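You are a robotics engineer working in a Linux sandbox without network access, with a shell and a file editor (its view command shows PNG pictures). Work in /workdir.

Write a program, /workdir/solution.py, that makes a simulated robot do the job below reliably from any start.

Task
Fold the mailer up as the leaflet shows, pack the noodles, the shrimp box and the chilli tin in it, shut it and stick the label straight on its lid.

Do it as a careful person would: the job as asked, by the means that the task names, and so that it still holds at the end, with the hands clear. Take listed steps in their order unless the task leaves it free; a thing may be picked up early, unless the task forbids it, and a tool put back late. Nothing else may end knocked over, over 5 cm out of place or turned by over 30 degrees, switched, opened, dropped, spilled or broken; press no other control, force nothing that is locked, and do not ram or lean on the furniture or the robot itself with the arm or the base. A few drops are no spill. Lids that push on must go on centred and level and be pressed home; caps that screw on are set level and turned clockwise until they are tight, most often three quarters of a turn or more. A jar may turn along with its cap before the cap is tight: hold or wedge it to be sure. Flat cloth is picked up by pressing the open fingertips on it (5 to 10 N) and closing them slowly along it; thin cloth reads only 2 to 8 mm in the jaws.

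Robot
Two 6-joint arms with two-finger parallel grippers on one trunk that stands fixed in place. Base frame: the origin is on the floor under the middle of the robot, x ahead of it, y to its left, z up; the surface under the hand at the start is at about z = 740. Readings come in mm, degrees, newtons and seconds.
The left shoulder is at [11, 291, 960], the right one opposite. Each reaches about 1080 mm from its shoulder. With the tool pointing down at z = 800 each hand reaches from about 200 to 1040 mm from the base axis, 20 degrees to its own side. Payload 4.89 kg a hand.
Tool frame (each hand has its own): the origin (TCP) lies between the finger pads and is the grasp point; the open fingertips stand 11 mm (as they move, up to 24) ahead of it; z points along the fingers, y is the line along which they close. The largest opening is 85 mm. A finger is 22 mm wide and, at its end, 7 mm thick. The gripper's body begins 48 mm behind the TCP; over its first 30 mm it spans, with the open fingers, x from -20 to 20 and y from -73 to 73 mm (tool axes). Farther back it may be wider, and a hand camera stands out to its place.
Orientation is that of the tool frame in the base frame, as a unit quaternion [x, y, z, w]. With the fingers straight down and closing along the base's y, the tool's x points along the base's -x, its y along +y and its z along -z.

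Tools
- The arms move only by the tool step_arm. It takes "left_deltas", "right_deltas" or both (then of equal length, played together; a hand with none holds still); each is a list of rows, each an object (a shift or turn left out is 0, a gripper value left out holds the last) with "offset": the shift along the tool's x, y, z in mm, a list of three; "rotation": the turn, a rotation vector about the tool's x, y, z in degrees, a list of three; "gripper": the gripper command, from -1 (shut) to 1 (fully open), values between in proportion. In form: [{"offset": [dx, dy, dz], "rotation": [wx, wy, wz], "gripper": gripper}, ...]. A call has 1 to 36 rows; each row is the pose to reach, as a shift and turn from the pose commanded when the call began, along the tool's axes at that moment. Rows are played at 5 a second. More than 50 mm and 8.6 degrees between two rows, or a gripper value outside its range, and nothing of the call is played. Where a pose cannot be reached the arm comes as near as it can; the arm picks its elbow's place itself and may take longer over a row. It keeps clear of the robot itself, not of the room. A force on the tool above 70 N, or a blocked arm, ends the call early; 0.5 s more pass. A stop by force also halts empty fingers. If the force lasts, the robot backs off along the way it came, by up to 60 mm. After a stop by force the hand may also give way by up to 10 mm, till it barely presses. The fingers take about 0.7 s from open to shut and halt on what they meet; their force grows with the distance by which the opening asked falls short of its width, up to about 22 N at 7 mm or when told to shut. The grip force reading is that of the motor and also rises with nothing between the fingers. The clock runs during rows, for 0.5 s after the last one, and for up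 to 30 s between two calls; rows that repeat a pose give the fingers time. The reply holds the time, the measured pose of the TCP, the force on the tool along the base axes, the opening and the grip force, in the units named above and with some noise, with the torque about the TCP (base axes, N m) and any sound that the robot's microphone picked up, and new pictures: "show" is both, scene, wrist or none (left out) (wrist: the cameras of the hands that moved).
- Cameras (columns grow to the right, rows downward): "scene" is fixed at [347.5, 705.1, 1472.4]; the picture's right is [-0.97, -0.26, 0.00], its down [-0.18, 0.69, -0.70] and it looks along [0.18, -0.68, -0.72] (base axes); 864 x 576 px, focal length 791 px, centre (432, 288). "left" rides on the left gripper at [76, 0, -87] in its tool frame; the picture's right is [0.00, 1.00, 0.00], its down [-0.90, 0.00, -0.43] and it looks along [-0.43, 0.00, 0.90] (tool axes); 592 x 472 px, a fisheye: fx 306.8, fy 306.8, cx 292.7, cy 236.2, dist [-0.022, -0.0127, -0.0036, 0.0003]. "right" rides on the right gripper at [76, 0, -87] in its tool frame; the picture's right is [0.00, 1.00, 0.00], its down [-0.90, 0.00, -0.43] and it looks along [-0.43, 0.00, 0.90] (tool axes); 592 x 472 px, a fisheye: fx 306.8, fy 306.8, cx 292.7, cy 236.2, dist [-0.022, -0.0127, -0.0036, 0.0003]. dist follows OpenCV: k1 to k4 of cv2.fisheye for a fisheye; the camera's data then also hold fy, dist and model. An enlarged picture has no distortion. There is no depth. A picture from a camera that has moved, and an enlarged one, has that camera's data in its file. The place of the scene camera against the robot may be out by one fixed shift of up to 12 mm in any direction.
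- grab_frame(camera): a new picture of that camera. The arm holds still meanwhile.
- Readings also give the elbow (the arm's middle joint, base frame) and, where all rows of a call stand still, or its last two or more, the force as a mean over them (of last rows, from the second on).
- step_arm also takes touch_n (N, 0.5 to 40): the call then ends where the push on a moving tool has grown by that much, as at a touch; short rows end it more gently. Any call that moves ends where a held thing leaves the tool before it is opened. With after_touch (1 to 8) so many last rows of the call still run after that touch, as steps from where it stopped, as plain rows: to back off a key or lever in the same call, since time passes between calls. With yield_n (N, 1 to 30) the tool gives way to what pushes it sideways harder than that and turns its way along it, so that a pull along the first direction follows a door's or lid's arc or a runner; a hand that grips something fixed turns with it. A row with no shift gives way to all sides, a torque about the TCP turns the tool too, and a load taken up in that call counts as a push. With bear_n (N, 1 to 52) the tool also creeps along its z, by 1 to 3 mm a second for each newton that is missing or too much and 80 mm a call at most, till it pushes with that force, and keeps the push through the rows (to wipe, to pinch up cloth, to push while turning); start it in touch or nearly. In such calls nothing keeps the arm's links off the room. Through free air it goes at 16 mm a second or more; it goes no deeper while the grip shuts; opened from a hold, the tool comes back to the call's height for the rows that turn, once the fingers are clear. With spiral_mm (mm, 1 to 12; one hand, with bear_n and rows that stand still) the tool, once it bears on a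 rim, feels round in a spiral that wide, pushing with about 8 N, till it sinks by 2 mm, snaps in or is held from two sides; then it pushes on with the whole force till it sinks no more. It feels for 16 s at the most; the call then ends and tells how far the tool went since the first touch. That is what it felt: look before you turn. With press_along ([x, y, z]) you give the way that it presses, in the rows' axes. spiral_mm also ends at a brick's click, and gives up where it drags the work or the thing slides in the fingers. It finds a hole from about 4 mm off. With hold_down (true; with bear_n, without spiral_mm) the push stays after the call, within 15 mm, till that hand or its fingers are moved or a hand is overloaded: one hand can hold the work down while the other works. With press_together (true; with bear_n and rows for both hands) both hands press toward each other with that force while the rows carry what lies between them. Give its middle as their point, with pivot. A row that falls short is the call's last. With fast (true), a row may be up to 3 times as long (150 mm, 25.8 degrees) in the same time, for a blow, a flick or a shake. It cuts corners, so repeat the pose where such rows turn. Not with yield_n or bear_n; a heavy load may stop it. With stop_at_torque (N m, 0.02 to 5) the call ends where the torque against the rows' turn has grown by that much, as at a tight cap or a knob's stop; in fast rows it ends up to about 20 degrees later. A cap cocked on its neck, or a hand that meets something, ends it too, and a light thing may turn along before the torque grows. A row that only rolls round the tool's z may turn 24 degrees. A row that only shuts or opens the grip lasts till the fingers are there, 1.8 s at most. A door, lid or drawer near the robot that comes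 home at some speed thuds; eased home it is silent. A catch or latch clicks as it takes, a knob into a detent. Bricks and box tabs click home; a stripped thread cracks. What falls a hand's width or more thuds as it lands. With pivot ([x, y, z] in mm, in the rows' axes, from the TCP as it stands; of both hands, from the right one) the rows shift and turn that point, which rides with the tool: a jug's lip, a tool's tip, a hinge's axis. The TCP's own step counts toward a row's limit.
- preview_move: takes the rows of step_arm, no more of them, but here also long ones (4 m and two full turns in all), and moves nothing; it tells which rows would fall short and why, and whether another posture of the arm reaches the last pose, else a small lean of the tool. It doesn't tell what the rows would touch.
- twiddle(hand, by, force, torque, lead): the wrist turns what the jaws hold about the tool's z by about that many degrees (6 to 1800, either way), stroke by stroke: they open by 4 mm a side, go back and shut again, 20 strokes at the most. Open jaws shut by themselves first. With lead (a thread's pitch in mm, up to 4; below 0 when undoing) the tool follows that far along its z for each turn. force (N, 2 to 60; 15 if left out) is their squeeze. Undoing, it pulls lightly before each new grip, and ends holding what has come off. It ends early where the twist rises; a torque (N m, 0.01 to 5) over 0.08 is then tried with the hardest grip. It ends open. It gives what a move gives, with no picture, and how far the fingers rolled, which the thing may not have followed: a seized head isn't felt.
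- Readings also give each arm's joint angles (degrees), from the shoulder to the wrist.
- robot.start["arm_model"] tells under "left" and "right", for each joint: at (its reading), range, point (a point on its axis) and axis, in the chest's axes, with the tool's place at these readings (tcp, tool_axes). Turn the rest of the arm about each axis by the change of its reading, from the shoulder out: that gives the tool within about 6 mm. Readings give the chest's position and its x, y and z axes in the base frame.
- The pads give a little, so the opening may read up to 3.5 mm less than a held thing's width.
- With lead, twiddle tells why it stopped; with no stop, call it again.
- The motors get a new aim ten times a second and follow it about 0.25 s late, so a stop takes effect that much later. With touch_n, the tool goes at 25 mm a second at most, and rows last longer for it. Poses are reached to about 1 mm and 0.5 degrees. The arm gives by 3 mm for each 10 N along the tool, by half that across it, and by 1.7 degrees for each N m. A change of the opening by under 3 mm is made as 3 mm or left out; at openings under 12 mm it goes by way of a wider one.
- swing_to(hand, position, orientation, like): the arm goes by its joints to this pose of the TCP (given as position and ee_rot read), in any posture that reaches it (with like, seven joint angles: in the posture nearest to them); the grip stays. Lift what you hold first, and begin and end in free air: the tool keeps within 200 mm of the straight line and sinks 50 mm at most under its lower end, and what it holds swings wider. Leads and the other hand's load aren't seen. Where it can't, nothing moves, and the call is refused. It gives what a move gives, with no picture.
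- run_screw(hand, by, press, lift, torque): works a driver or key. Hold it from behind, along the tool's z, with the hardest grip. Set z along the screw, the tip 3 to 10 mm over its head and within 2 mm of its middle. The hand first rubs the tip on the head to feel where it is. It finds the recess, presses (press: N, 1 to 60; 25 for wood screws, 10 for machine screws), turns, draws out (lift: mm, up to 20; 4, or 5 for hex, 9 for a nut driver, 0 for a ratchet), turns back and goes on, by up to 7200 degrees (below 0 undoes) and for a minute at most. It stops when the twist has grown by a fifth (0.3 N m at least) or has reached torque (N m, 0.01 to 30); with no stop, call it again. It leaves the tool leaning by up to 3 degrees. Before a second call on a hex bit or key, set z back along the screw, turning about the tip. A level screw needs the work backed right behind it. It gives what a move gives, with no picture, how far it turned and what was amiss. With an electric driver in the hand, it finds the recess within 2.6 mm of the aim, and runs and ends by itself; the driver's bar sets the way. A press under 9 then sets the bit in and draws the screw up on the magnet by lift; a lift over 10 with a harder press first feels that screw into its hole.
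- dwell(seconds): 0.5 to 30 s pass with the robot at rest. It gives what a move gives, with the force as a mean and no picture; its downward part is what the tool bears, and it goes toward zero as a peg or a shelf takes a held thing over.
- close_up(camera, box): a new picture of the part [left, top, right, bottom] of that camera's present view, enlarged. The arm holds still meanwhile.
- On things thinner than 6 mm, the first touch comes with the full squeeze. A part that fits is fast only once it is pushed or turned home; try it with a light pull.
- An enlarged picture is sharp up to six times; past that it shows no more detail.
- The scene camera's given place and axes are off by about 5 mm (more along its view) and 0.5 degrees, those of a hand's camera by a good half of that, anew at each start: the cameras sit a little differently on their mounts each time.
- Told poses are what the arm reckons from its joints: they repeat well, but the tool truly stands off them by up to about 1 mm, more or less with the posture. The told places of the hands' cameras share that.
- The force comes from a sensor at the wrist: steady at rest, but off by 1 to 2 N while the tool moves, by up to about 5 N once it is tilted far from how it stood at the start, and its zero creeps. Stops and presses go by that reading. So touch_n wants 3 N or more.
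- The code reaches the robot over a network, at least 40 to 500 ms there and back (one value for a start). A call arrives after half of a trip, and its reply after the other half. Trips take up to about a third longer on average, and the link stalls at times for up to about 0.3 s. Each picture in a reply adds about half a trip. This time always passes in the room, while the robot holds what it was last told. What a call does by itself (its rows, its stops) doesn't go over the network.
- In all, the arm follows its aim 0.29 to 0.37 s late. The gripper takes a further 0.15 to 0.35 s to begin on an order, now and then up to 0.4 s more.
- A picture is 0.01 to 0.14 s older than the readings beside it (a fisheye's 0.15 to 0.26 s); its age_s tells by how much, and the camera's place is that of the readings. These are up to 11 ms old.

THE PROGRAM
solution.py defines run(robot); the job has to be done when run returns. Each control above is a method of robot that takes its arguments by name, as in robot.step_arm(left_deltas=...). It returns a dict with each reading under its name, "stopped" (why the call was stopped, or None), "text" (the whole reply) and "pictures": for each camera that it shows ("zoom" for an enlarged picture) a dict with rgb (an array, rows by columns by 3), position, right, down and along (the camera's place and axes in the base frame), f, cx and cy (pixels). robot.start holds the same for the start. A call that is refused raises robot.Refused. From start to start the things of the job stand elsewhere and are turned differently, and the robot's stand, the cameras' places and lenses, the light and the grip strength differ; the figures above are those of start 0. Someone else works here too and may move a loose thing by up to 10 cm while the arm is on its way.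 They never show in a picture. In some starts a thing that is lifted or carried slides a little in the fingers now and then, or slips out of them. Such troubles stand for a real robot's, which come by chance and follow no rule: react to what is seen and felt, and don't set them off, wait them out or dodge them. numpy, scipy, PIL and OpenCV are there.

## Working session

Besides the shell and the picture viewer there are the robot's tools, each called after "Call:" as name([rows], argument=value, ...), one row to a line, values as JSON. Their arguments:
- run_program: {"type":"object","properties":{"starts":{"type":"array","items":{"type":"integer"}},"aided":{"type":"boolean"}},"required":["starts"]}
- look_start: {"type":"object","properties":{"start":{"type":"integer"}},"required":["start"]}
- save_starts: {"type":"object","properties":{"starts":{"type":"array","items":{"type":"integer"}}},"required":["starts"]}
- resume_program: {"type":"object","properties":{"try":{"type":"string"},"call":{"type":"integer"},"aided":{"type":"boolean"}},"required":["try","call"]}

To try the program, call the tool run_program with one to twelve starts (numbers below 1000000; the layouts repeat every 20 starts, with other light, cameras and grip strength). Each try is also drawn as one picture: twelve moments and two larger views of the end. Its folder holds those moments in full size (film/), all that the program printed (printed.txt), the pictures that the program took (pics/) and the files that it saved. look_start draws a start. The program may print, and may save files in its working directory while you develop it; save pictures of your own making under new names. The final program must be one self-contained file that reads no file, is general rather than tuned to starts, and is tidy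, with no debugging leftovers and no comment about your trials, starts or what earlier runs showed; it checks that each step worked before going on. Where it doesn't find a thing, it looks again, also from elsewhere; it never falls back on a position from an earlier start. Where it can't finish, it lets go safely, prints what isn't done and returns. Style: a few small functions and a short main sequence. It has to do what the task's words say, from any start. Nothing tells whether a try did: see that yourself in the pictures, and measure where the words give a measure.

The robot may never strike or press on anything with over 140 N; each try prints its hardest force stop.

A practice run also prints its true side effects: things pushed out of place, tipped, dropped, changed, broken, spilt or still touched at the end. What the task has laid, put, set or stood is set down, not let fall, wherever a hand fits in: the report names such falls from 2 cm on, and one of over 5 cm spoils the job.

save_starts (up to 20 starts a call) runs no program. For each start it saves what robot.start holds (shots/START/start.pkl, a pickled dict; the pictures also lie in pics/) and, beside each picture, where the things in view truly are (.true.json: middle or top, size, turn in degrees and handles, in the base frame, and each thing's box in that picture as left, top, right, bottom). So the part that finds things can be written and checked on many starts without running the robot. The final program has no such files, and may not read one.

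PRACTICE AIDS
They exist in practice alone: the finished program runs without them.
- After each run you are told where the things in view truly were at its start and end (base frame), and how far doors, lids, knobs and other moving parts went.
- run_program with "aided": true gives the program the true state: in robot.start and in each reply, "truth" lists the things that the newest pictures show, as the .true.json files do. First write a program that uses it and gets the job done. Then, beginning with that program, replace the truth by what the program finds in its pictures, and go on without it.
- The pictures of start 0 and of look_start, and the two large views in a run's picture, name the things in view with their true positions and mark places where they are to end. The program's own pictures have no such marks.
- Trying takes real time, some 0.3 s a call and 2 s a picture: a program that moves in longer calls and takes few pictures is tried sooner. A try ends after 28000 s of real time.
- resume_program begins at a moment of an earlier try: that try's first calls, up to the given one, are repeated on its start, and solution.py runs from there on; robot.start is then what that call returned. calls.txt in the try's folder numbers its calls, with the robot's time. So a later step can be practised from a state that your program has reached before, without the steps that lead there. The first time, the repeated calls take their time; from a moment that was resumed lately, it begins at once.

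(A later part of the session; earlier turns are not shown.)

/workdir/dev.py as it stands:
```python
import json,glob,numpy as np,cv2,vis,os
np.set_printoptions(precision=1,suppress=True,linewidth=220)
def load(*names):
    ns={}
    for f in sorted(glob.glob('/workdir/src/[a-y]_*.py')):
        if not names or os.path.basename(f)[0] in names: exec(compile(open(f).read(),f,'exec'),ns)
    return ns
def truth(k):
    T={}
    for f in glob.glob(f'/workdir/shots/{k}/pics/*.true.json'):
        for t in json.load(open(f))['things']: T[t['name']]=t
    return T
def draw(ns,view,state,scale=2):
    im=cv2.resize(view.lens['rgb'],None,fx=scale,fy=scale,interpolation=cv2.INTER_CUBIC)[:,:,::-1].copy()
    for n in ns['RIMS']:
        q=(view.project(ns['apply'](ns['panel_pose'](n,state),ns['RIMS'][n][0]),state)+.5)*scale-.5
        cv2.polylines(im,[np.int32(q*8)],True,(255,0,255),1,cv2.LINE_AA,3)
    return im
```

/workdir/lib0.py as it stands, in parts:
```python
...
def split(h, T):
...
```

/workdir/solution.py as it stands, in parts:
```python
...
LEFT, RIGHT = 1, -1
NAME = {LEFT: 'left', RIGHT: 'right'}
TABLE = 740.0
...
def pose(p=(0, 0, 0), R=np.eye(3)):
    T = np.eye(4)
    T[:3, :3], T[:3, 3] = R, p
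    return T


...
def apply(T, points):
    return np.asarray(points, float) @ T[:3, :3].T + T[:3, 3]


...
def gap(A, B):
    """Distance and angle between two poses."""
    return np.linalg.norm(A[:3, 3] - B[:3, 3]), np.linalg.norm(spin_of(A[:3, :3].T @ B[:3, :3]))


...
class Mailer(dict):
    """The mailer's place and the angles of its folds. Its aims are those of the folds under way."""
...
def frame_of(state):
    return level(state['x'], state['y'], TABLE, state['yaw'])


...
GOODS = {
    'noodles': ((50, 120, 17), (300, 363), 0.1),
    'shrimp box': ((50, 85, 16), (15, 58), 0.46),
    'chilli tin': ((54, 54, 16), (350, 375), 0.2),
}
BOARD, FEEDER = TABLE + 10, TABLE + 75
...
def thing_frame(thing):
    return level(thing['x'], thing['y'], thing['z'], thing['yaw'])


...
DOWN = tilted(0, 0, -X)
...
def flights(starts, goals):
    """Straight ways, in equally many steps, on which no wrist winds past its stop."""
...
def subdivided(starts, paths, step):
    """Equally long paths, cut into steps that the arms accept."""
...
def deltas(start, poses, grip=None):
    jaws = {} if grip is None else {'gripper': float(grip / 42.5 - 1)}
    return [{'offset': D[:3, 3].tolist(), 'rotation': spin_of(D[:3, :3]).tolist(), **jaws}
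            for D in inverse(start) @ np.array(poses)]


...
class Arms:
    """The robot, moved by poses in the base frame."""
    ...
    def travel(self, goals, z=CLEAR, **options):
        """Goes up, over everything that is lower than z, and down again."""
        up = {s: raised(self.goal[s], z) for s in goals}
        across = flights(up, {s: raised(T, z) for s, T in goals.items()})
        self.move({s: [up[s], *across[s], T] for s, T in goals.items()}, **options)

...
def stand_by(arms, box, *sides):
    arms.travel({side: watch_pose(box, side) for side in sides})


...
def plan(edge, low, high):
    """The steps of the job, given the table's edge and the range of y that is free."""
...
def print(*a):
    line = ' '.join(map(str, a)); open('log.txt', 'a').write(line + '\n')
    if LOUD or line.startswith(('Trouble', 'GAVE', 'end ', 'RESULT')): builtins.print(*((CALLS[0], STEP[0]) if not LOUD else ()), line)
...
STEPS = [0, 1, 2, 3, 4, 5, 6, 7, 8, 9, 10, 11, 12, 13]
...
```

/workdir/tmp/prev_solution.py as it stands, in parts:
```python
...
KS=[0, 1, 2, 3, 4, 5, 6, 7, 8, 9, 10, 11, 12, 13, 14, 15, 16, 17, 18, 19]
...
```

```bash
cd /workdir && cat src/c_sight.py src/z_dev.py build.py
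```

```text
# ---------------------------------------------------------------- seeing

WOOD = np.array([215, 175, 125])


def wide_areas(mask):
    """A mask without its thin and small parts."""
    _, blobs, stats, _ = cv2.connectedComponentsWithStats(cv2.morphologyEx(np.uint8(mask), cv2.MORPH_OPEN, np.ones((5, 5))))
    return np.float32((blobs > 0) & (stats[blobs, cv2.CC_STAT_AREA] > 3000))


class View:
    """A picture from a hand's camera, with the error of its mount and the corners of the fingers in front of it."""

    def __init__(self, side, picture, mounts, fingers=()):
        self.side, self.lens, self.mounts = side, picture, mounts
        axes = np.column_stack([picture[k] for k in ('right', 'down', 'along')])
        self.told = pose(picture['position'], axes)
        self.rgb = cv2.GaussianBlur(np.float32(picture['rgb']), (0, 0), 0.7)
        r, g, b = cv2.split(self.rgb)
        self.tint = g - r
        self.green = np.float32((g - np.maximum(r, b)) / (g + 10) > 0.1)
        warm, vivid = (r > 1.06 * g) & (g > 1.12 * b) & (r > 60), (r - b) / (r + 1)
        self.wood = wide_areas(warm & (vivid > 0.65 * np.median(np.append(vivid[warm], 0))))
        self.balanced = self.rgb * np.float32(WOOD / np.median([WOOD, *self.rgb[self.wood > 0][::20]], 0))
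        for finger, mask in product(fingers, (self.green, self.wood)):
            cv2.fillConvexPoly(mask, cv2.convexHull(np.int32(self.project(finger))), 0)

    def camera(self, state=()):
        errors = {**self.mounts, **dict(state)}
        error = [errors.get((self.side, i), 0) for i in range(6)]
        return self.told @ pose(error[:3], spin(error[3:]))

    def project(self, points, state=()):
        p, lens = apply(inverse(self.camera(state)), points), self.lens
        radius = np.hypot(p[..., 0], p[..., 1]) + 1e-9
        angle = np.minimum(np.arctan2(radius, p[..., 2]), 1.35)
        scale = angle * np.polyval([*lens['dist'][::-1], 1], angle ** 2) / radius
        return p[..., :2] * scale[..., None] * [lens['f'], lens['fy']] + [lens['cx'], lens['cy']]

    def flattened(self, image, xs, ys, z):
        """An image of this view laid onto a level plane: rows along x, columns along y."""
        return sample(image, self.project(np.stack(np.meshgrid(xs, ys, [z], indexing='ij'), -1)[:, :, 0]))


def sample(image, pixels):
    pixels = np.float32(pixels)
    return cv2.remap(image, pixels[..., 0], pixels[..., 1], cv2.INTER_LINEAR)


def match_rim(view, state, carry, rim, outward, span, strength):
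    """Pairs the points of a rim with the best edge within span pixels across it."""
    at, beyond, along = (view.project(apply(carry(state), rim + d), state)
                         for d in (0, outward, np.cross(outward, Z)))
    normal = (along - at) @ [[0, 1], [-1, 0]]
    normal *= (np.sign(np.sum(normal * (beyond - at), 1)) / np.linalg.norm(normal, axis=1))[:, None]
    steps = np.arange(-span - 0.5, span + 0.6, 0.5)
    edge, allowed = strength(lambda d: at[:, None] + (steps[:, None] + d) * normal[:, None])
    before, here, after = edge[:, :-2], edge[:, 1:-1], edge[:, 2:]
    peaks = allowed[:, 1:-1] & (here >= before) & (here > after) & (here > 0)
    best = np.arange(len(rim)), np.argmax(peaks * here / (span + np.abs(steps[1:-1])), 1)
    bend = np.maximum(2 * here - before - after, 1e-6)
    offset = steps[1:-1][best[1]] + 0.25 * ((after - before) / bend)[best]
    found = peaks.any(1)
    return view, carry, rim[found], (at + offset[:, None] * normal)[found], normal[found]


def refine(views, state, spread, matcher, spans):
    """Fits the named parts of a state, each within about its spread, to the edges in the views.

    Returns the new state and how far, in pixels, each edge that was found misses it."""
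    keys, sigma = list(spread), np.array(list(spread.values()), float)
    start = np.array([state.get(k, 0) for k in keys], float)

    def state_at(x):
        return {**state, **dict(zip(keys, start + x * sigma))}

    def misses(x, matches):
        trial = state_at(x)
        return np.concatenate([0.7 * x] + [
            np.sum((view.project(apply(carry(trial), rim), trial) - seen) * normal, 1)
            for view, carry, rim, seen, normal in matches if len(rim)])

    x = np.zeros(len(keys))
    for span in spans:
        matches = [m for view in views for m in matcher(view, state_at(x), span)]
        x = least_squares(misses, x, args=(matches,), loss='cauchy', f_scale=span / 3, max_nfev=8).x
    return state_at(x), np.abs(misses(x, matches)[len(keys):])


def panel_pose(name, state):
    return frame_of(state) @ tipped(state.get('tip', 0)) @ placed(name, state)


def silhouette(view, state):
    mask = np.zeros(view.green.shape, np.float32)
    for name, (rim, _) in RIMS.items():
        outline = view.project(apply(panel_pose(name, state), rim), state)
        cv2.fillPoly(mask, [np.int32(np.round(outline * 16))], 1, shift=4)
    return mask


def mailer_edges(view, state, span):
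    """Matches the mailer's silhouette to places where green card borders on the table."""
    covered = silhouette(view, state)

    def strength(across):
        free = sample(covered, across(3).mean(1, keepdims=True)) < 0.5
        allowed = free & (sample(view.green, across(-2.5)) > 0.5) & (sample(view.wood, across(2.5)) > 0.5)
        return sample(view.tint, across(-0.5)) - sample(view.tint, across(0.5)), allowed

    for name, (rim, outward) in RIMS.items():
        carry = partial(panel_pose, name)
        face = np.sign(apply(inverse(carry(state)), view.camera(state)[:3, 3])[2])
        yield match_rim(view, state, carry, rim + 1.5 * face * Z, outward, span, strength)


def cover_green(views, state, spread):
    """Moves the named parts of a state until the silhouette covers green and leaves the wood."""
    def merit(trial):
        strain = sum(((trial.get(k, 0) - state.get(k, 0)) / s) ** 2 for k, s in spread.items())
        return sum(np.vdot(silhouette(v, trial), v.green - v.wood) for v in views) - 20 * strain

    best, top = state, merit(state)
    for stride in (2, 1, 0.5, 0.25, 0.1):
        for _ in range(12):
            before = best
            for key, way in product(spread, (stride, -stride)):
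                trial = {**best, key: best.get(key, 0) + way * spread[key]}
                value = merit(trial)
                if value > top:
                    best, top = trial, value
            if best is before:
                break
    return best


def misfit(views, state):
    """The share of the silhouette on which the pictures clearly disagree with a state."""
    wrong, area, near = 0, 1, np.ones((5, 5))
    for view in views:
        covered = silhouette(view, state)
        _, blobs = cv2.connectedComponents(np.uint8(view.green))
        card = view.green * np.isin(blobs, blobs[covered * view.green > 0])
        wrong += np.sum(cv2.erode(covered, near) * view.wood + (1 - cv2.dilate(covered, near)) * card)
        area += np.sum(covered * (view.green + view.wood))
    return wrong / area if area > 2000 else 1


def fit_mailer(views, guesses, spread):
    """The state of the mailer that the views show. It may have been moved since it was last seen."""
    near, wide = {'x': 8, 'y': 8, 'yaw': 3, **spread}, {'x': 60, 'y': 60, 'yaw': 15}
    rough = {k: v for k, v in near.items() if isinstance(k, str)}
    searches = (0, {}), (0, rough), (0, rough | wide), (35, rough | wide), (-35, rough | wide)
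    fits = []
    for (turn, free), guess in product(searches, guesses):
        guess = cover_green(views, guess | {'yaw': guess['yaw'] + turn}, free)
        fit, _ = refine(views, guess, near, mailer_edges, (10, 5, 3, 2))
        fits.append((misfit(views, fit), fit))
        if fits[-1][0] < 0.015:
            break
    wrong, fit = min(fits, key=lambda pair: pair[0])
    if wrong > 0.06:
        raise Failed('the mailer is not seen in the shape that it should have')
    return fit


def table_edge(views, beyond):
    """How far ahead the table begins, which is short of this x."""
    xs, ys, votes = np.arange(180, int(beyond)), np.arange(-300, 400, 5), 0
    for view in views:
        floor = np.float32(view.rgb.max(2) > 12) - view.wood - view.green
        before, after = (cv2.blur(view.flattened(image, xs + d, ys, TABLE), (1, 15))
                         for image, d in ((floor, -8), (view.wood, 7)))
        votes = votes + np.sum(np.clip(before + after - 1, 0, 1), 1)
    if votes.max() < 25:
        raise Failed("the table's edge is not seen")
    return xs[np.argmax(votes)]


# The goods: their size along u, v and h, the range of their hue and its least saturation.
GOODS = {
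    'noodles': ((50, 120, 17), (300, 363), 0.1),
    'shrimp box': ((50, 85, 16), (15, 58), 0.46),
    'chilli tin': ((54, 54, 16), (350, 375), 0.2),
}
BOARD, FEEDER = TABLE + 10, TABLE + 75
LABEL_RIM = rim_of(mirrored([(-46, 46), (46, 46)]))


def thing_frame(thing):
    return level(thing['x'], thing['y'], thing['z'], thing['yaw'])


def search(view, z, yaws, layers, near=None):
    """Slides stencils over images that are laid flat at height z; yields the best places in turn.

    A layer is an image, the region (a function of u and v) in which it counts, and its weight."""
    xs, ys = np.arange(290, 1000, 3), np.arange(-700, 700, 3)
    x, y = np.mgrid[-90:91:3, -90:91:3]
    flat, merit = [view.flattened(np.float32(image), xs, ys, z) for image, _, _ in layers], []
    for yaw in yaws:
        u, v, _ = np.moveaxis(np.stack([x, y, 0 * x], -1) @ spin(yaw * Z), -1, 0)
        merit.append(sum(weight * cv2.filter2D(image, -1, region(u, v) / region(u, v).sum())
                         for image, (_, region, weight) in zip(flat, layers)))
    merit = np.array(merit)
    if near:
        merit[:, np.hypot(xs[:, None] - near['x'], ys - near['y']) > 70] = -np.inf
    for _ in range(12):
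        k, i, j = np.unravel_index(np.argmax(merit), merit.shape)
        yield {'x': xs[i], 'y': ys[j], 'z': z, 'yaw': yaws[k], 'merit': merit[k, i, j]}
        merit[:, np.hypot(xs[:, None] - xs[i], ys - ys[j]) < 90] = -np.inf


def spot_good(name, view, floor=BOARD, tray=None):
    """Finds one of the goods by its colour, or None. In a tray, where there is no wood, it may look paler."""
    (depth, width, height), (low, high), pale = GOODS[name]
    hue, vivid, light = cv2.split(cv2.cvtColor(view.balanced / 255, cv2.COLOR_RGB2HSV))
    own = np.clip((vivid - pale * (0.3 if tray else 1)) / 0.12, 0, 1) * ((hue - low) % 360 < high - low) * (light > 0.25)
    striped = name == 'noodles'

    def out(u, v):
        return np.hypot(u, v) - 27 if depth == width else np.maximum(abs(u) - depth / 2, abs(v) - width / 2)

    def coloured(u, v):
        return (out(u, v) < 0) & (abs(v) >= 53 * striped)

    yaws = [0] if depth == width else range(-90, 90, 4)
    layers = [(own, coloured, 1), (own, lambda u, v: abs(out(u, v) - 9) < 6, -1)]
    thing = next(search(view, floor + height * (1 if striped else 0.6), yaws, layers, tray))
    return thing | {'z': floor} if thing['merit'] > 0.55 else None


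def label_edges(view, label, span):
    """Matches the label's rim to places where white borders on something darker."""
    white = view.rgb.min(2)

    def strength(across):
        edge = sample(white, across(-0.7)) - sample(white, across(0.7))
        return edge, edge > 8

    def carry(state):
        return thing_frame(state) @ pose(R=(1 + state.get('bloom', 0)) * np.eye(3))

    yield match_rim(view, label, carry, *LABEL_RIM, span, strength)


def settle_label(view, label):
    """The exact place of the label, if it lies about where it is expected, else None."""
    spread = {'x': 8, 'y': 8, 'yaw': 6, 'bloom': 0.02}
    fit, misses = refine([view], label, spread, label_edges, (10, 5, 2.5))
    return fit if np.sum(misses < 1) > 0.75 * len(LABEL_RIM[0]) and abs(fit['bloom']) < 0.08 else None


def spot_label(view):
    """Finds the white label that juts out from its dark feeder, or None."""
    def out(u, v):
        return np.maximum(abs(u), abs(v)) - 46

    white = np.where(view.rgb.max(2) > 12, view.rgb.min(2), 128)
    layers = [(white, lambda u, v: abs(out(u, v) + 4) < 4, 1), (white, lambda u, v: abs(out(u, v) - 4) < 4, -1)]
    for guess in search(view, FEEDER, range(-42, 43, 6), layers):
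        label = guess['merit'] > 45 and settle_label(view, guess)
        if label:
            return label
    return None
# ================================================================ development only
import time, traceback
np.set_printoptions(precision=1, suppress=True, linewidth=200)
TRUTH, CALLS = {}, [0]
import builtins
def print(*a):
    line = ' '.join(map(str, a)); open('log.txt', 'a').write(line + '\n')
    if LOUD or line.startswith(('Trouble', 'GAVE', 'end ', 'RESULT')): builtins.print(*((CALLS[0], STEP[0]) if not LOUD else ()), line)
LOUD, STEP = False, ['']
_call, _inspect, _attempt, _spot, _misfit = Arms.call, inspect, attempt, spot, misfit

def call(self, control, **a):
    r = _call(self, control, **a); CALLS[0] += 1
    for t in r.get('truth') or []: TRUTH[t['name']] = t
    if r['stopped'] and 'as was asked' not in r['stopped']: print('    stop', CALLS[0], r['stopped'][:100])
    for l in r['text'].split('\n'):
        if 'out of reach' in l or 'heard' in l: print('    ', CALLS[0], l[:200])
    return r
Arms.call = call

def reaches(self, side, poses):
    text = self.robot.preview_move(**{f'{NAME[side]}_deltas': deltas(self.goal[side], poses)})['text']; CALLS[0] += 1
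    print('    preview', text[:300].replace('\n', ' | '))
    return REACH(text)
REACH = lambda text: 'every row is in reach' in text
Arms.reaches = reaches

def tname(n): return 'mailer ' + {'flap': 'tuck flap'}.get(n, n.replace('wing', 'lid wing'))
def abbr(k): return ''.join(w[0] for w in k.split()).upper() if ' ' in k else k
LAST = [0]
def misfit(v, s):
    LAST.append(_misfit(v, s)); STATES.append(s)
    return LAST[-1]
STATES = []

def inspect(arms, box, sides):
    expected = dict(box.aims)
    TRUTH.clear(); LAST.clear(); STATES.clear(); t0 = time.process_time()
    try: B = _inspect(arms, box, sides)
    except Failed:
        print('    misfit', CALLS[0], np.round(LAST, 3).tolist(), {abbr(k): round(x) for k, x in STATES[np.argmin(LAST)].items() if isinstance(k, str)}); raise
    m = TRUTH.get('mailer')
    err = np.array([box['x'] - m['centre'][0], box['y'] - m['centre'][1], (box['yaw'] - m['yaw']) % 180 - 90]) if m else ''
    print('  see', CALLS[0], np.array([box[k] for k in ('x', 'y', 'yaw')]), 'err', err, f'mf {min(LAST):.3f}/{len(LAST)} {time.process_time() - t0:.1f}s',
          *(f"{abbr(k)}={box[k]:.0f}/{TRUTH.get(tname(k), {}).get('now', '?')}" for k in dict(expected)))
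    return B

def spot(name, view):
    r = _spot(name, view); t = TRUTH.get(name)
    print('  spot', CALLS[0], name, r and np.array([r['x'], r['y'], r['z'], r['yaw'], r['merit']]), r and t and np.array([r['x'] - t['centre'][0], r['y'] - t['centre'][1], (r['yaw'] - t['yaw'] + 45) % 90 - 45]))
    return r

_fit = fit_mailer
def fit_mailer(views, guesses, spread):
    if not spread: LAST.clear(); STATES.clear()
    r = _fit(views, guesses, spread)
    if not spread and len(guesses) > 1: print('  lidcheck', np.round(LAST, 3), r.get('lid'), TRUTH.get('mailer lid', {}).get('now'))
    return r

def show(arms, box, tag, *keys, cams=('scene',)):
    TRUTH.clear()
    for c in cams: arms.call('grab_frame', camera=c)
    B = frame_of(box)
    print('  ', tag, *(x for s in NAME for x in (NAME[s][0], apply(inverse(B) @ arms.at(s), [0, 0, 24]), arms.get(s, 'contact_force'))),
          f"g={arms.get(1, 'grip_width'):.0f},{arms.get(-1, 'grip_width'):.0f}", *(f"{abbr(n[7:])}={t['now']}" for n, t in sorted(TRUTH.items()) if 'now' in t and abs(t['now']) > 4 and (not keys or any(k in n for k in keys))))

def attempt(arms, box, step, *a):
    STEP[0] = step.__name__ + str(a[:1])
    print(f"== {step.__name__} {a and np.array(a)} call {CALLS[0]} t {arms.read.get('t')}")
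    r = _attempt(arms, box, step, *a) if RETRY else step(arms, box, *a)
    if r: STATE['plan'] = [float(x) for x in r]; print('  plan', np.array(r), 'mounts', np.array([[arms.mounts[s, i] for i in range(6)] for s in NAME]).round(1).tolist())
    STATE.update(seen={n: {k: float(x) for k, x in t.items()} for n, t in arms.seen.items()}, box={k: float(x) for k, x in box.items()}, mounts={k: float(x) for k, x in arms.mounts.items()})
    open('states.txt', 'a').write(repr((CALLS[0], step.__name__, STATE)) + '\n')
    return r

STATE = {}
def run(robot):
    if RESUME:
        CALLS[0] = RESUME[0] + 1; STATE.update(RESUME[2]); robot.start.update(robot.dwell(seconds=0.5))
    arms, box = Arms(robot), Mailer(STATE.get('box', {}))
    arms.mounts.update(STATE.get('mounts', {})); arms.seen.update(STATE.get('seen', {}))
    if RESUME:
        arms.unsure.update(NAME); [arms.reckon(s) for s in NAME]
    try:
        steps = list(plan(*(STATE.get('plan') or attempt(arms, box, survey))).values())
        for i in STEPS: attempt(arms, box, *steps[i])
        EXTRA(arms, box)
        if 13 in STEPS:
            for c in ('scene', 'left', 'right'): arms.call('grab_frame', camera=c)
            if 'label' in TRUTH and 'mailer lid' in TRUTH:
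                a, b = (np.array(TRUTH[f'mailer {s} wall top']['centre']) for s in ('left', 'right'))
                yaw = np.degrees(np.arctan2(b[0] - a[0], a[1] - b[1])); M = inverse(level(*(a + b)[:2] / 2, TABLE, yaw))
                print('RESULT label', apply(M, TRUTH['label']['centre']), round(TRUTH['label']['yaw'] + 90 - yaw, 1), 'lid', TRUTH['mailer lid']['now'])
    except (Failed, robot.Refused) as trouble:
        print('GAVE UP', trouble, [f'{f.name}:{f.lineno}' for f in traceback.extract_tb(trouble.__traceback__)[3:]])
    print('end call', CALLS[0], 't', arms.read.get('t'))
RETRY = True
EXTRA = lambda arms, box: None
"build.py final | build.py STEPS [run_dir call] : STEPS is a python expression"
import sys,glob,os
src='\n\n'.join(open(f).read() for f in sorted(glob.glob('/workdir/src/[a-y]_*.py')))
if sys.argv[1]!='final':
    res=None
    if len(sys.argv)>3:
        res=[r for r in map(eval,open(glob.glob(f'/workdir/runs/{sys.argv[2]}*/states.txt')[0])) if r[0]<=int(sys.argv[3])][-1]; res=(int(sys.argv[3]),*res[1:])
    src+='\n\n'+open('/workdir/src/z_dev.py').read()+f'\nSTEPS = {list(eval(sys.argv[1]))}\nRESUME = {res!r}\n'
    if os.path.exists('/workdir/src/zz_extra.py'): src+=open('/workdir/src/zz_extra.py').read()
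compile(src,'solution.py','exec'); open('/workdir/solution.py','w').write(src); print(len(src.split('\n')),'lines')
```

```bash
cd /workdir && cat runs/084_start39/printed.txt | tail -20; tail -30 runs/084_start39/log.txt; tail -30 runs/084_start39/calls.txt | cut -c1-300
```

```text
29 fold_front(np.int64(380),) Trouble: a place is out of reach.
54 fold_front(np.int64(380),) Trouble: a place is out of reach.
79 fold_front(np.int64(380),) Trouble: a place is out of reach.
104 fold_front(np.int64(380),) Trouble: a place is out of reach.
107 fold_front(np.int64(380),) GAVE UP a place is out of reach ['fold_front:743', 'travel:577', 'move:562']
107 fold_front(np.int64(380),) end call 107 t 227.8
  spot 6 shrimp box [ 614.  -277.   750.    14.     0.9] None
  spot 6 chilli tin [ 530.  -307.   750.     0.     0.9] None
  plan [ 380.  -174.   406.9] mounts [[-1.5, 0.1, -3.7, 0.0, 0.2, -0.0], [1.4, 0.8, 0.5, 0.4, -0.1, 0.3]]
== fold_front [380 116] call 7 t 15.3
  see 10 [529.1 117.2   2.6] err  mf 0.000/1 0.4s
  see 19 [498.8 115.2   0.8] err  mf 0.012/2 0.8s
  see 22 [491.6 115.7   0.2] err  mf 0.012/1 0.3s
  see 25 [489.2 117.3   0.4] err  mf 0.000/1 0.1s
     29 right hand out of reach, approached as far as the arm can: row 14 (row 14: the arm would meet the other arm; short by 4.0 mm and 2.0 degrees)
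Trouble: a place is out of reach.
  see 35 [491.4 117.3   0.3] err  mf 0.000/1 0.3s
  see 38 [491.8 116.9   0.3] err  mf 0.000/1 0.3s
  see 47 [492.4 116.2   0.2] err  mf 0.011/1 0.3s
  see 50 [490.8 117.    0.3] err  mf 0.000/1 0.2s
     54 right hand out of reach, approached as far as the arm can: row 14 (row 14: the arm would meet the other arm; short by 5.0 mm and 2.0 degrees)
Trouble: a place is out of reach.
  see 60 [492.8 116.8   0.3] err  mf 0.000/1 0.3s
  see 63 [492.8 116.8   0.3] err  mf 0.000/1 0.3s
  see 72 [493.3 115.5  -0.1] err  mf 0.009/1 0.3s
  see 75 [491.3 116.4   0.1] err  mf 0.000/1 0.1s
     79 right hand out of reach, approached as far as the arm can: row 14 (row 14: the arm would meet the other arm; short by 5.0 mm and 2.0 degrees)
Trouble: a place is out of reach.
  see 85 [493.8 116.5   0. ] err  mf 0.000/1 0.3s
  see 88 [494.2 116.1  -0.1] err  mf 0.000/1 0.3s
  see 97 [493.5 115.4   0. ] err  mf 0.010/1 0.3s
  see 100 [491.8 116.6   0.1] err  mf 0.000/1 0.1s
     104 right hand out of reach, approached as far as the arm can: row 14 (row 14: the arm would meet the other arm; short by 5.0 mm and 2.0 degrees)
Trouble: a place is out of reach.
GAVE UP a place is out of reach ['fold_front:743', 'travel:577', 'move:562']
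end call 107 t 227.8
78 165.5 s step_arm
79 169.3 s step_arm
80 170.9 s step_arm
81 172.3 s step_arm
82 174.5 s step_arm
83 178.6 s step_arm
84 178.9 s grab_frame
85 179.4 s grab_frame
86 183.2 s step_arm
87 183.6 s grab_frame
88 184.1 s grab_frame
89 186.2 s step_arm
90 188.8 s step_arm
91 191.6 s step_arm
92 193.2 s step_arm
93 195.6 s step_arm
94 198.4 s step_arm
95 200.4 s step_arm
96 200.8 s grab_frame
97 201.2 s grab_frame
98 204.7 s step_arm
99 210.5 s step_arm
100 210.8 s grab_frame
101 212.5 s step_arm
102 215.1 s step_arm
103 217.9 s step_arm
104 222.6 s step_arm
105 224.2 s step_arm
106 225.6 s step_arm
107 227.8 s step_arm
```

```bash
cd /workdir && ls runs/084_start39 runs/084_start39/pics | head -50; cat runs/084_start36/printed.txt; grep -n "pack" -A40 runs/084_start36/log.txt | head -80; cat tmp/mkprev.py
```

```text
runs/084_start39:
calls.txt
film
film.png
log.txt
pics
printed.txt
solution.py
states.txt

runs/084_start39/pics:
000_left.json
000_left.png
000_right.json
000_right.png
000_scene.json
000_scene.png
002_left.json
002_left.png
003_right.json
003_right.png
006_left.json
006_left.png
007_right.json
007_right.png
011_left.json
011_left.png
012_right.json
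012_right.png
023_left.json
023_left.png
024_right.json
024_right.png
027_left.json
027_left.png
028_right.json
028_right.png
032_right.json
032_right.png
044_left.json
044_left.png
045_right.json
045_right.png
047_left.json
047_left.png
048_right.json
048_right.png
059_left.json
059_left.png
060_right.json
182 pack('noodles',) Trouble: a finger came down on something beside the noodles.
205 pack('noodles',) Trouble: a finger came down on something beside the noodles.
226 pack('noodles',) Trouble: a finger came down on something beside the noodles.
247 pack('noodles',) Trouble: a finger came down on something beside the noodles.
254 pack('noodles',) GAVE UP a finger came down on something beside the noodles ['pack:994', 'pick:974']
254 pack('noodles',) end call 254 t 548.3
34:== pack ['noodles' '3'] call 171 t 389.1
35-  see 174 [523.2  86.2  -0.3] err  mf 0.000/1 0.3s
36-  see 178 [523.6  85.9   0. ] err  mf 0.001/1 0.2s
37-  spot 180 noodles [ 641.  -283.   750.     2.     0.9] None
38-Trouble: a finger came down on something beside the noodles.
39-    stop 184 stopped in row 2 (left hand): the held thing left the tool; the commanded pose is now the measured o
40-  see 192 [523.3  85.8   0. ] err  mf 0.000/1 0.5s
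41-  see 195 [523.4  86.3  -0.1] err  mf 0.000/1 0.3s
42-  see 199 [524.   85.4   0. ] err  mf 0.000/1 0.2s
43-  spot 201 noodles [ 617. -265.  750.    2.    1.] None
44-  spot 203 noodles [ 617. -265.  750.    2.    1.] None
45-Trouble: a finger came down on something beside the noodles.
46-    stop 207 stopped in row 2 (left hand): the held thing left the tool; the commanded pose is now the measured o
47-  see 215 [524.5  85.9  -0. ] err  mf 0.000/1 0.5s
48-  see 218 [525.   86.3  -0.2] err  mf 0.000/1 0.3s
49-  see 222 [525.2  85.9  -0.1] err  mf 0.001/1 0.3s
50-  spot 224 noodles [ 617. -265.  750.    2.    1.] None
51-Trouble: a finger came down on something beside the noodles.
52-    stop 228 stopped in row 2 (left hand): the held thing left the tool; the commanded pose is now the measured o
53-  see 236 [525.2  86.   -0. ] err  mf 0.000/1 0.5s
54-  see 239 [525.4  86.4  -0.2] err  mf 0.000/1 0.3s
55-  see 243 [526.3  86.4  -0.4] err  mf 0.001/1 0.2s
56-  spot 245 noodles [ 617. -265.  750.    2.    1.] None
57-Trouble: a finger came down on something beside the noodles.
58-    stop 249 stopped in row 2 (left hand): the held thing left the tool; the commanded pose is now the measured o
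59:GAVE UP a finger came down on something beside the noodles ['pack:994', 'pick:974']
60-end call 254 t 548.3
import sys; sys.path.insert(0,'/workdir')
from dev import *
LAY={}
edges=[284,382,332,384,284,284,381,384,284,382,284,483,434,481,332,332,383,284,283,384]
for k in range(20):
    T=truth(k); LAY[k]=dict(edge=edges[k],**{n:(*T[n]['centre'][:2],(T[n]['yaw']+180)%180-90) for n in ('mailer','noodles','shrimp box','chilli tin','label')})
src='\n\n'.join(open(f).read() for f in sorted(glob.glob('/workdir/src/[a-y]_*.py')))
src+=f'\nLAY={LAY!r}\nKS={list(eval(sys.argv[1]))}\nSTEPS={list(eval(sys.argv[2]))}\n'+'''
import traceback
class Fake(Arms):
    def __init__(s):
        s.goal={side:pose((480,side*170,TABLE+370),DOWN) for side in NAME}; s.rec={1:[],-1:[]}; s.loads={}; s.seen={}; s.clicks=0; s.lifted=set(); s.w=3
    def move(s,paths,step=45,grip=None,rest=0,**o):
        f=[f for f in traceback.extract_stack() if f.name not in ('move','go','fly','travel','press','bear','hold_down','pinch','rise','let_go','grip')][-1]
        for side,p in paths.items():
            p=list(p); s.rec[side]+=[(T,f'{f.name}:{f.lineno}') for T in p[(len(p)-1)%2::2]]; s.goal[side]=p[-1]
        if 'bear_n' in o: s.clicks+=1
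        return o.get('touch_n')==4
    def grip(s,side,opening,rest=2): return opening+8 if opening>30 else 3
    def at(s,side): return s.goal[side]
    def call(s,*a,**k): pass
    def look(s,side): return None
    def reaches(s,side,poses): return REAL.reaches(side,poses)
def inspect(arms,box,sides):
    box.update(box.aims); box.aims={}
    if 0<box.get('front wall',0)<85: box['front wall']=63
    if arms.clicks>=box.get('slid',99): box.update(box.pop('to')); del box['slid']
    return frame_of(box)
def find(arms,name,views=()): return arms.seen[name]
def fit_mailer(v,g,s): return g[0]
def settle_label(*a): return True
_slide=slide_blank
def slide_blank(arms,box,x,y):
    box.update(to=dict(x=x,y=y,yaw=0),slid=arms.clicks+3); _slide(arms,box,x,y)
def run(robot):
    global REAL
    REAL=real=Arms(robot)
    for side in NAME:
        real.travel({side:pose((480,side*170,TABLE+370),DOWN),-side:pose((330,-side*470,TABLE+450),DOWN)})
        for k in KS:
            L=LAY[k]; a=Fake(); box=Mailer(zip(('x','y','yaw'),L['mailer'])); stand_by(a,box,LEFT,RIGHT)
            for n in (*GOODS,'label'): a.seen[n]=dict(x=L[n][0],y=L[n][1],yaw=L[n][2]*(n!='chilli tin'),z=FEEDER if n=='label' else BOARD)
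            if side==RIGHT: a.reaches=lambda *p:True
            high=apply(thing_frame(a.seen['label']),[(-14,-59,0),(97,-59,0)])[:,1].min(); low=max(L[n][1] for n in GOODS)+82
            for i,(step,*args) in enumerate(plan(L['edge'],low,high).values()):
                if i>max(STEPS): break
                n0=len(a.rec[side])
                try: step(a,box,*args)
                except Failed as e: print(k,i,'FAILED',e)
                if i not in STEPS: del a.rec[side][n0:]
            rec=[r for i,r in enumerate(a.rec[side]) if i==0 or max(gap(r[0],a.rec[side][i-1][0]))>1]
            bad={}
            for i in range(0,len(rec),20):
                chunk=rec[i:i+20]; lead=flights(real.goal,{side:chunk[0][0]})[side]; lead=lead[(len(lead)-1)%4::4][:-1]
                try: text=robot.preview_move(**{f'{NAME[side]}_deltas':deltas(real.goal[side],lead+[T for T,_ in chunk])})['text']
                except robot.Refused as e: print(k,'refused',e); continue
                if 'every row is in reach' not in text:
                    open('log.txt','a').write(f'{k} {side} {i} lead {len(lead)} {[t for _,t in chunk]} {text}\\n')
                    for m in re.finditer(r'\\(row (\\d+): ([^;]*); short by ([\\d.]+) mm and ([\\d.]+)',text):
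                        j=int(m[1])-1-len(lead)
                        if j>=0: bad[chunk[j][1],m[2][:30]]=max(bad.get((chunk[j][1],m[2][:30]),(0,0)),(float(m[3]),float(m[4])))
            if bad: print(k,NAME[side],bad)
'''
open('/workdir/solution.py','w').write(src)
```

View /workdir/runs/084_start39/film.png

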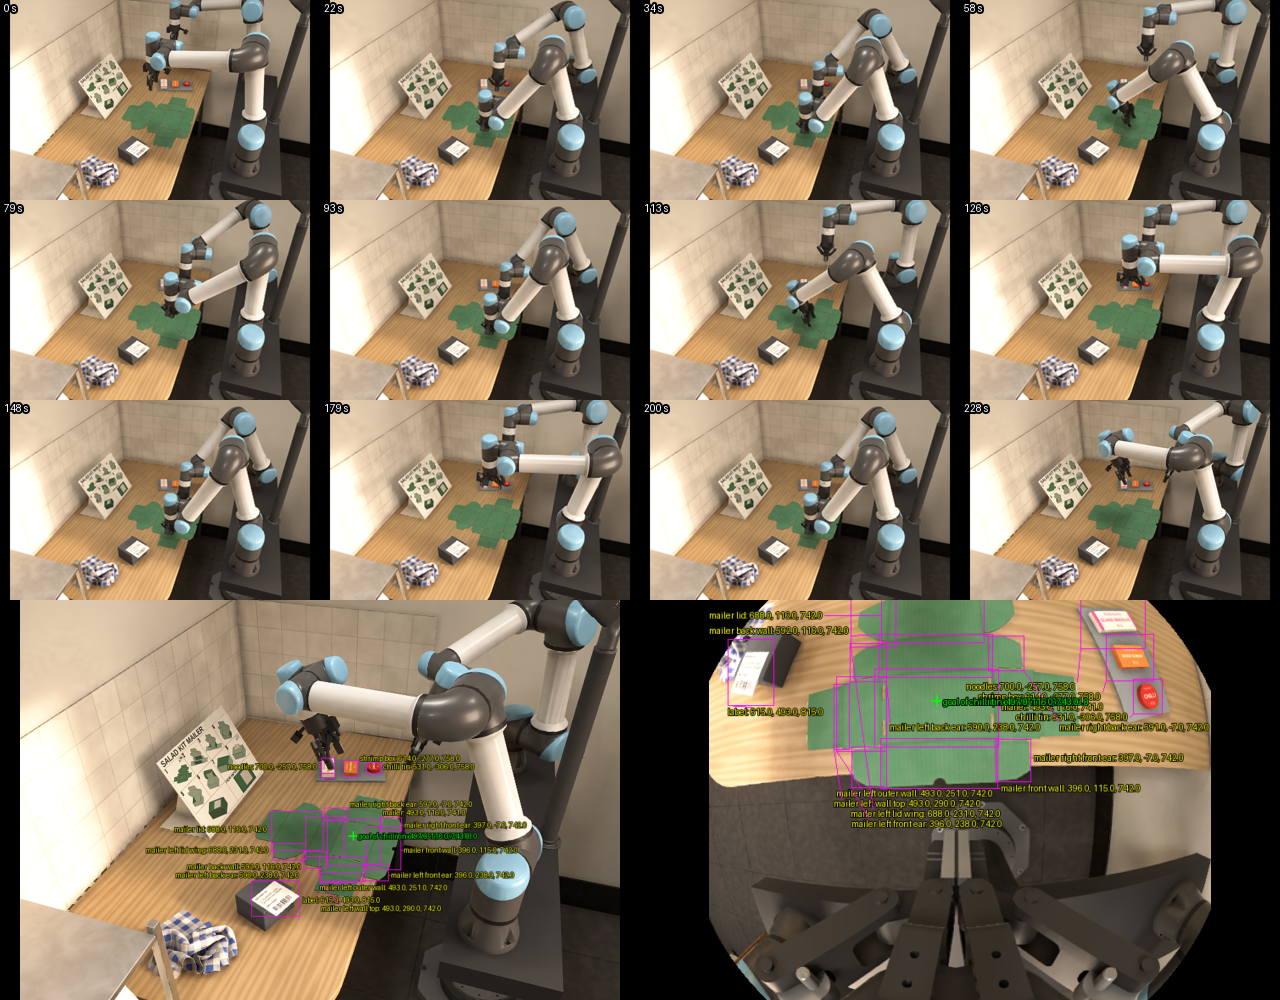

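```bash
cd /workdir && cat > tmp/mkprev2.py <<'EOF'
"mkprev2.py KS STEPS OFFSETS : two-arm preview of the job; KS layouts, OFFSETS list of (dedge, dy)"
import sys; sys.path.insert(0,'/workdir')
from dev import *
LAY={}
edges=[284,382,332,384,284,284,381,384,284,382,284,483,434,481,332,332,383,284,283,384]
for k in range(20):
    T=truth(k); LAY[k]=dict(edge=edges[k],**{n:(*T[n]['centre'][:2],(T[n]['yaw']+180)%180-90) for n in ('mailer','noodles','shrimp box','chilli tin','label')})
src='\n\n'.join(open(f).read() for f in sorted(glob.glob('/workdir/src/[a-y]_*.py')))
src+=f'\nLAY={LAY!r}\nKS={list(eval(sys.argv[1]))}\nSTEPS={list(eval(sys.argv[2]))}\nOFFS={list(eval(sys.argv[3]))}\n'+'''
import traceback
class Fake(Arms):
    def __init__(s):
        s.goal={side:pose((480,side*170,TABLE+370),DOWN) for side in NAME}; s.rec=[]; s.loads={}; s.seen={}; s.clicks=0; s.lifted=set(); s.w=3
    def move(s,paths,step=45,grip=None,rest=0,**o):
        f=[f for f in traceback.extract_stack() if f.name not in ('move','go','fly','travel','press','bear','hold_down','pinch','rise','let_go','grip','stand_by')][-1]
        rows=subdivided(s.goal,paths,45); n=len(next(iter(rows.values())))
        for i in range(n):
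            for side in rows: s.goal[side]=rows[side][i]
            if (n-1-i)%2==0: s.rec.append((dict(s.goal),f'{f.name}:{f.lineno}'))
        if 'bear_n' in o: s.clicks+=1
        return o.get('touch_n')==4
    def grip(s,side,opening,rest=2): s.w=opening+8 if opening>30 else 3; return s.w
    def get(s,side,what): return s.w
    def at(s,side): return s.goal[side]
    def call(s,*a,**k): pass
    def look(s,side): return None
    def reaches(s,side,poses): return REAL.reaches(side,poses)
def inspect(arms,box,sides):
    box.update(box.aims); box.aims={}
    if arms.clicks>=box.get('slid',99): box.update(box.pop('to')); del box['slid']
    return frame_of(box)
def find(arms,name,views=()): return arms.seen[name]
def spot_good(*a): return None
def fit_mailer(v,g,s): return g[0]
def label_on_lid(arms,box,side): return side==RIGHT and {'yaw':0}
_slide=slide_blank
def slide_blank(arms,box,x,y):
    box.update(to=dict(x=x,y=y,yaw=0),slid=arms.clicks+3); _slide(arms,box,x,y)
def run(robot):
    global REAL
    REAL=real=Arms(robot)
    real.travel({side:pose((480,side*200,TABLE+370),DOWN) for side in NAME})
    for k,(dx,dy) in product(KS,OFFS):
        L=LAY[k]; L={n:(p[0]+dx,p[1]+dy,p[2]) if n!='edge' else p+dx for n,p in L.items()}
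        a=Fake(); box=Mailer(zip(('x','y','yaw'),L['mailer'])); stand_by(a,box,LEFT,RIGHT)
        for n in (*GOODS,'label'): a.seen[n]=dict(x=L[n][0],y=L[n][1],yaw=L[n][2]*(n!='chilli tin'),z=FEEDER if n=='label' else BOARD)
        high=apply(thing_frame(a.seen['label']),[(-14,-59,0),(97,-59,0)])[:,1].min(); low=max(L[n][1] for n in GOODS)+82
        for i,(step,*args) in enumerate(plan(L['edge'],low,high).values()):
            if i>max(STEPS): break
            n0=len(a.rec)
            try: step(a,box,*args)
            except Failed as e: print(k,i,'FAILED',e)
            if i not in STEPS: del a.rec[n0:]
        rec=[r for i,r in enumerate(a.rec) if i==0 or max(max(gap(r[0][s],a.rec[i-1][0][s])) for s in NAME)>1]
        bad={}
        for i in range(0,len(rec),22):
            chunk=rec[i:i+22]; lead={s:p[(len(p)-1)%4::4][:-1] for s,p in flights(real.goal,chunk[0][0]).items()}; nl=len(lead[1])
            try: text=robot.preview_move(**{f'{NAME[s]}_deltas':deltas(real.goal[s],lead[s]+[T[s] for T,_ in chunk]) for s in NAME})['text']
            except robot.Refused as e: print(k,'refused',e); continue
            if 'short by' in text:
                open('log.txt','a').write(f'{k} {dx} {dy} {i} lead {nl} {[t for _,t in chunk]} {text}\\n')
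                for line in text.split('\\n'):
                    for m in re.finditer(r'\\(row (\\d+): ([^;]*); short by ([\\d.]+) mm and ([\\d.]+)',line):
                        j=int(m[1])-1-nl; key=j>=0 and (line[:1],chunk[j][1],m[2][:30])
                        if key: bad[key]=max(bad.get(key,(0,0)),(float(m[3]),float(m[4])))
        if bad: print(k,(dx,dy),bad)
'''
open('/workdir/solution.py','w').write(src)
for k in range(20):
    L=LAY[k]; print(k,L['edge'],*(f"{n[:3]} {p[0]:.0f},{p[1]:.0f},{p[2]:.0f}" for n,p in L.items() if n!='edge'))
EOF
python tmp/mkprev2.py '[19]' 'range(14)' '[(0,0),(0,30)]'
```

```text
0 284 mai 443,-2,-3 noo 568,-365,7 shr 480,-368,2 chi 393,-381,5 lab 519,289,33
1 382 mai 505,11,20 noo 692,-310,26 shr 610,-341,21 chi 532,-382,24 lab 640,369,-15
2 332 mai 464,38,21 noo 641,-308,23 shr 557,-335,18 chi 477,-370,21 lab 588,420,7
3 384 mai 552,-32,28 noo 677,-379,3 shr 588,-375,-2 chi 501,-381,1 lab 631,338,-34
4 284 mai 413,53,-6 noo 556,-296,-4 shr 469,-282,-9 chi 381,-277,-6 lab 548,434,32
5 284 mai 508,64,-37 noo 591,-301,1 shr 503,-295,-4 chi 415,-299,-1 lab 571,423,-16
6 381 mai 609,79,29 noo 643,-324,10 shr 555,-331,5 chi 469,-349,8 lab 587,400,-19
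7 384 mai 502,59,22 noo 682,-315,11 shr 594,-323,6 chi 508,-342,9 lab 620,395,-6
8 284 mai 440,51,-26 noo 556,-299,-3 shr 469,-287,-8 chi 381,-285,-5 lab 532,468,-1
9 382 mai 489,-84,12 noo 708,-412,13 shr 620,-424,8 chi 535,-446,11 lab 582,297,17
10 284 mai 409,30,-15 noo 581,-333,15 shr 494,-348,10 chi 410,-373,13 lab 517,367,-31
11 483 mai 585,96,-1 noo 747,-294,5 shr 659,-294,0 chi 572,-304,3 lab 664,494,-20
12 434 mai 568,31,25 noo 752,-364,-7 shr 666,-345,-12 chi 579,-336,-9 lab 636,401,19
13 481 mai 614,-86,-13 noo 747,-368,25 shr 664,-398,20 chi 586,-438,23 lab 725,303,-4
14 332 mai 453,35,11 noo 645,-292,3 shr 557,-290,-2 chi 469,-297,1 lab 548,468,-13
15 332 mai 442,99,11 noo 648,-266,4 shr 560,-265,-1 chi 473,-273,2 lab 586,450,12
16 383 mai 559,68,-30 noo 642,-281,2 shr 554,-276,-3 chi 466,-280,0 lab 574,434,-7
17 284 mai 415,64,-1 noo 382,-327,-2 shr 469,-339,-7 chi 558,-341,-4 lab 458,400,-1
18 283 mai 462,116,-24 noo 560,-267,26 shr 477,-298,21 chi 399,-338,24 lab 481,462,22
19 384 mai 529,116,3 noo 700,-257,18 shr 614,-277,13 chi 531,-306,16 lab 615,493,-21
```

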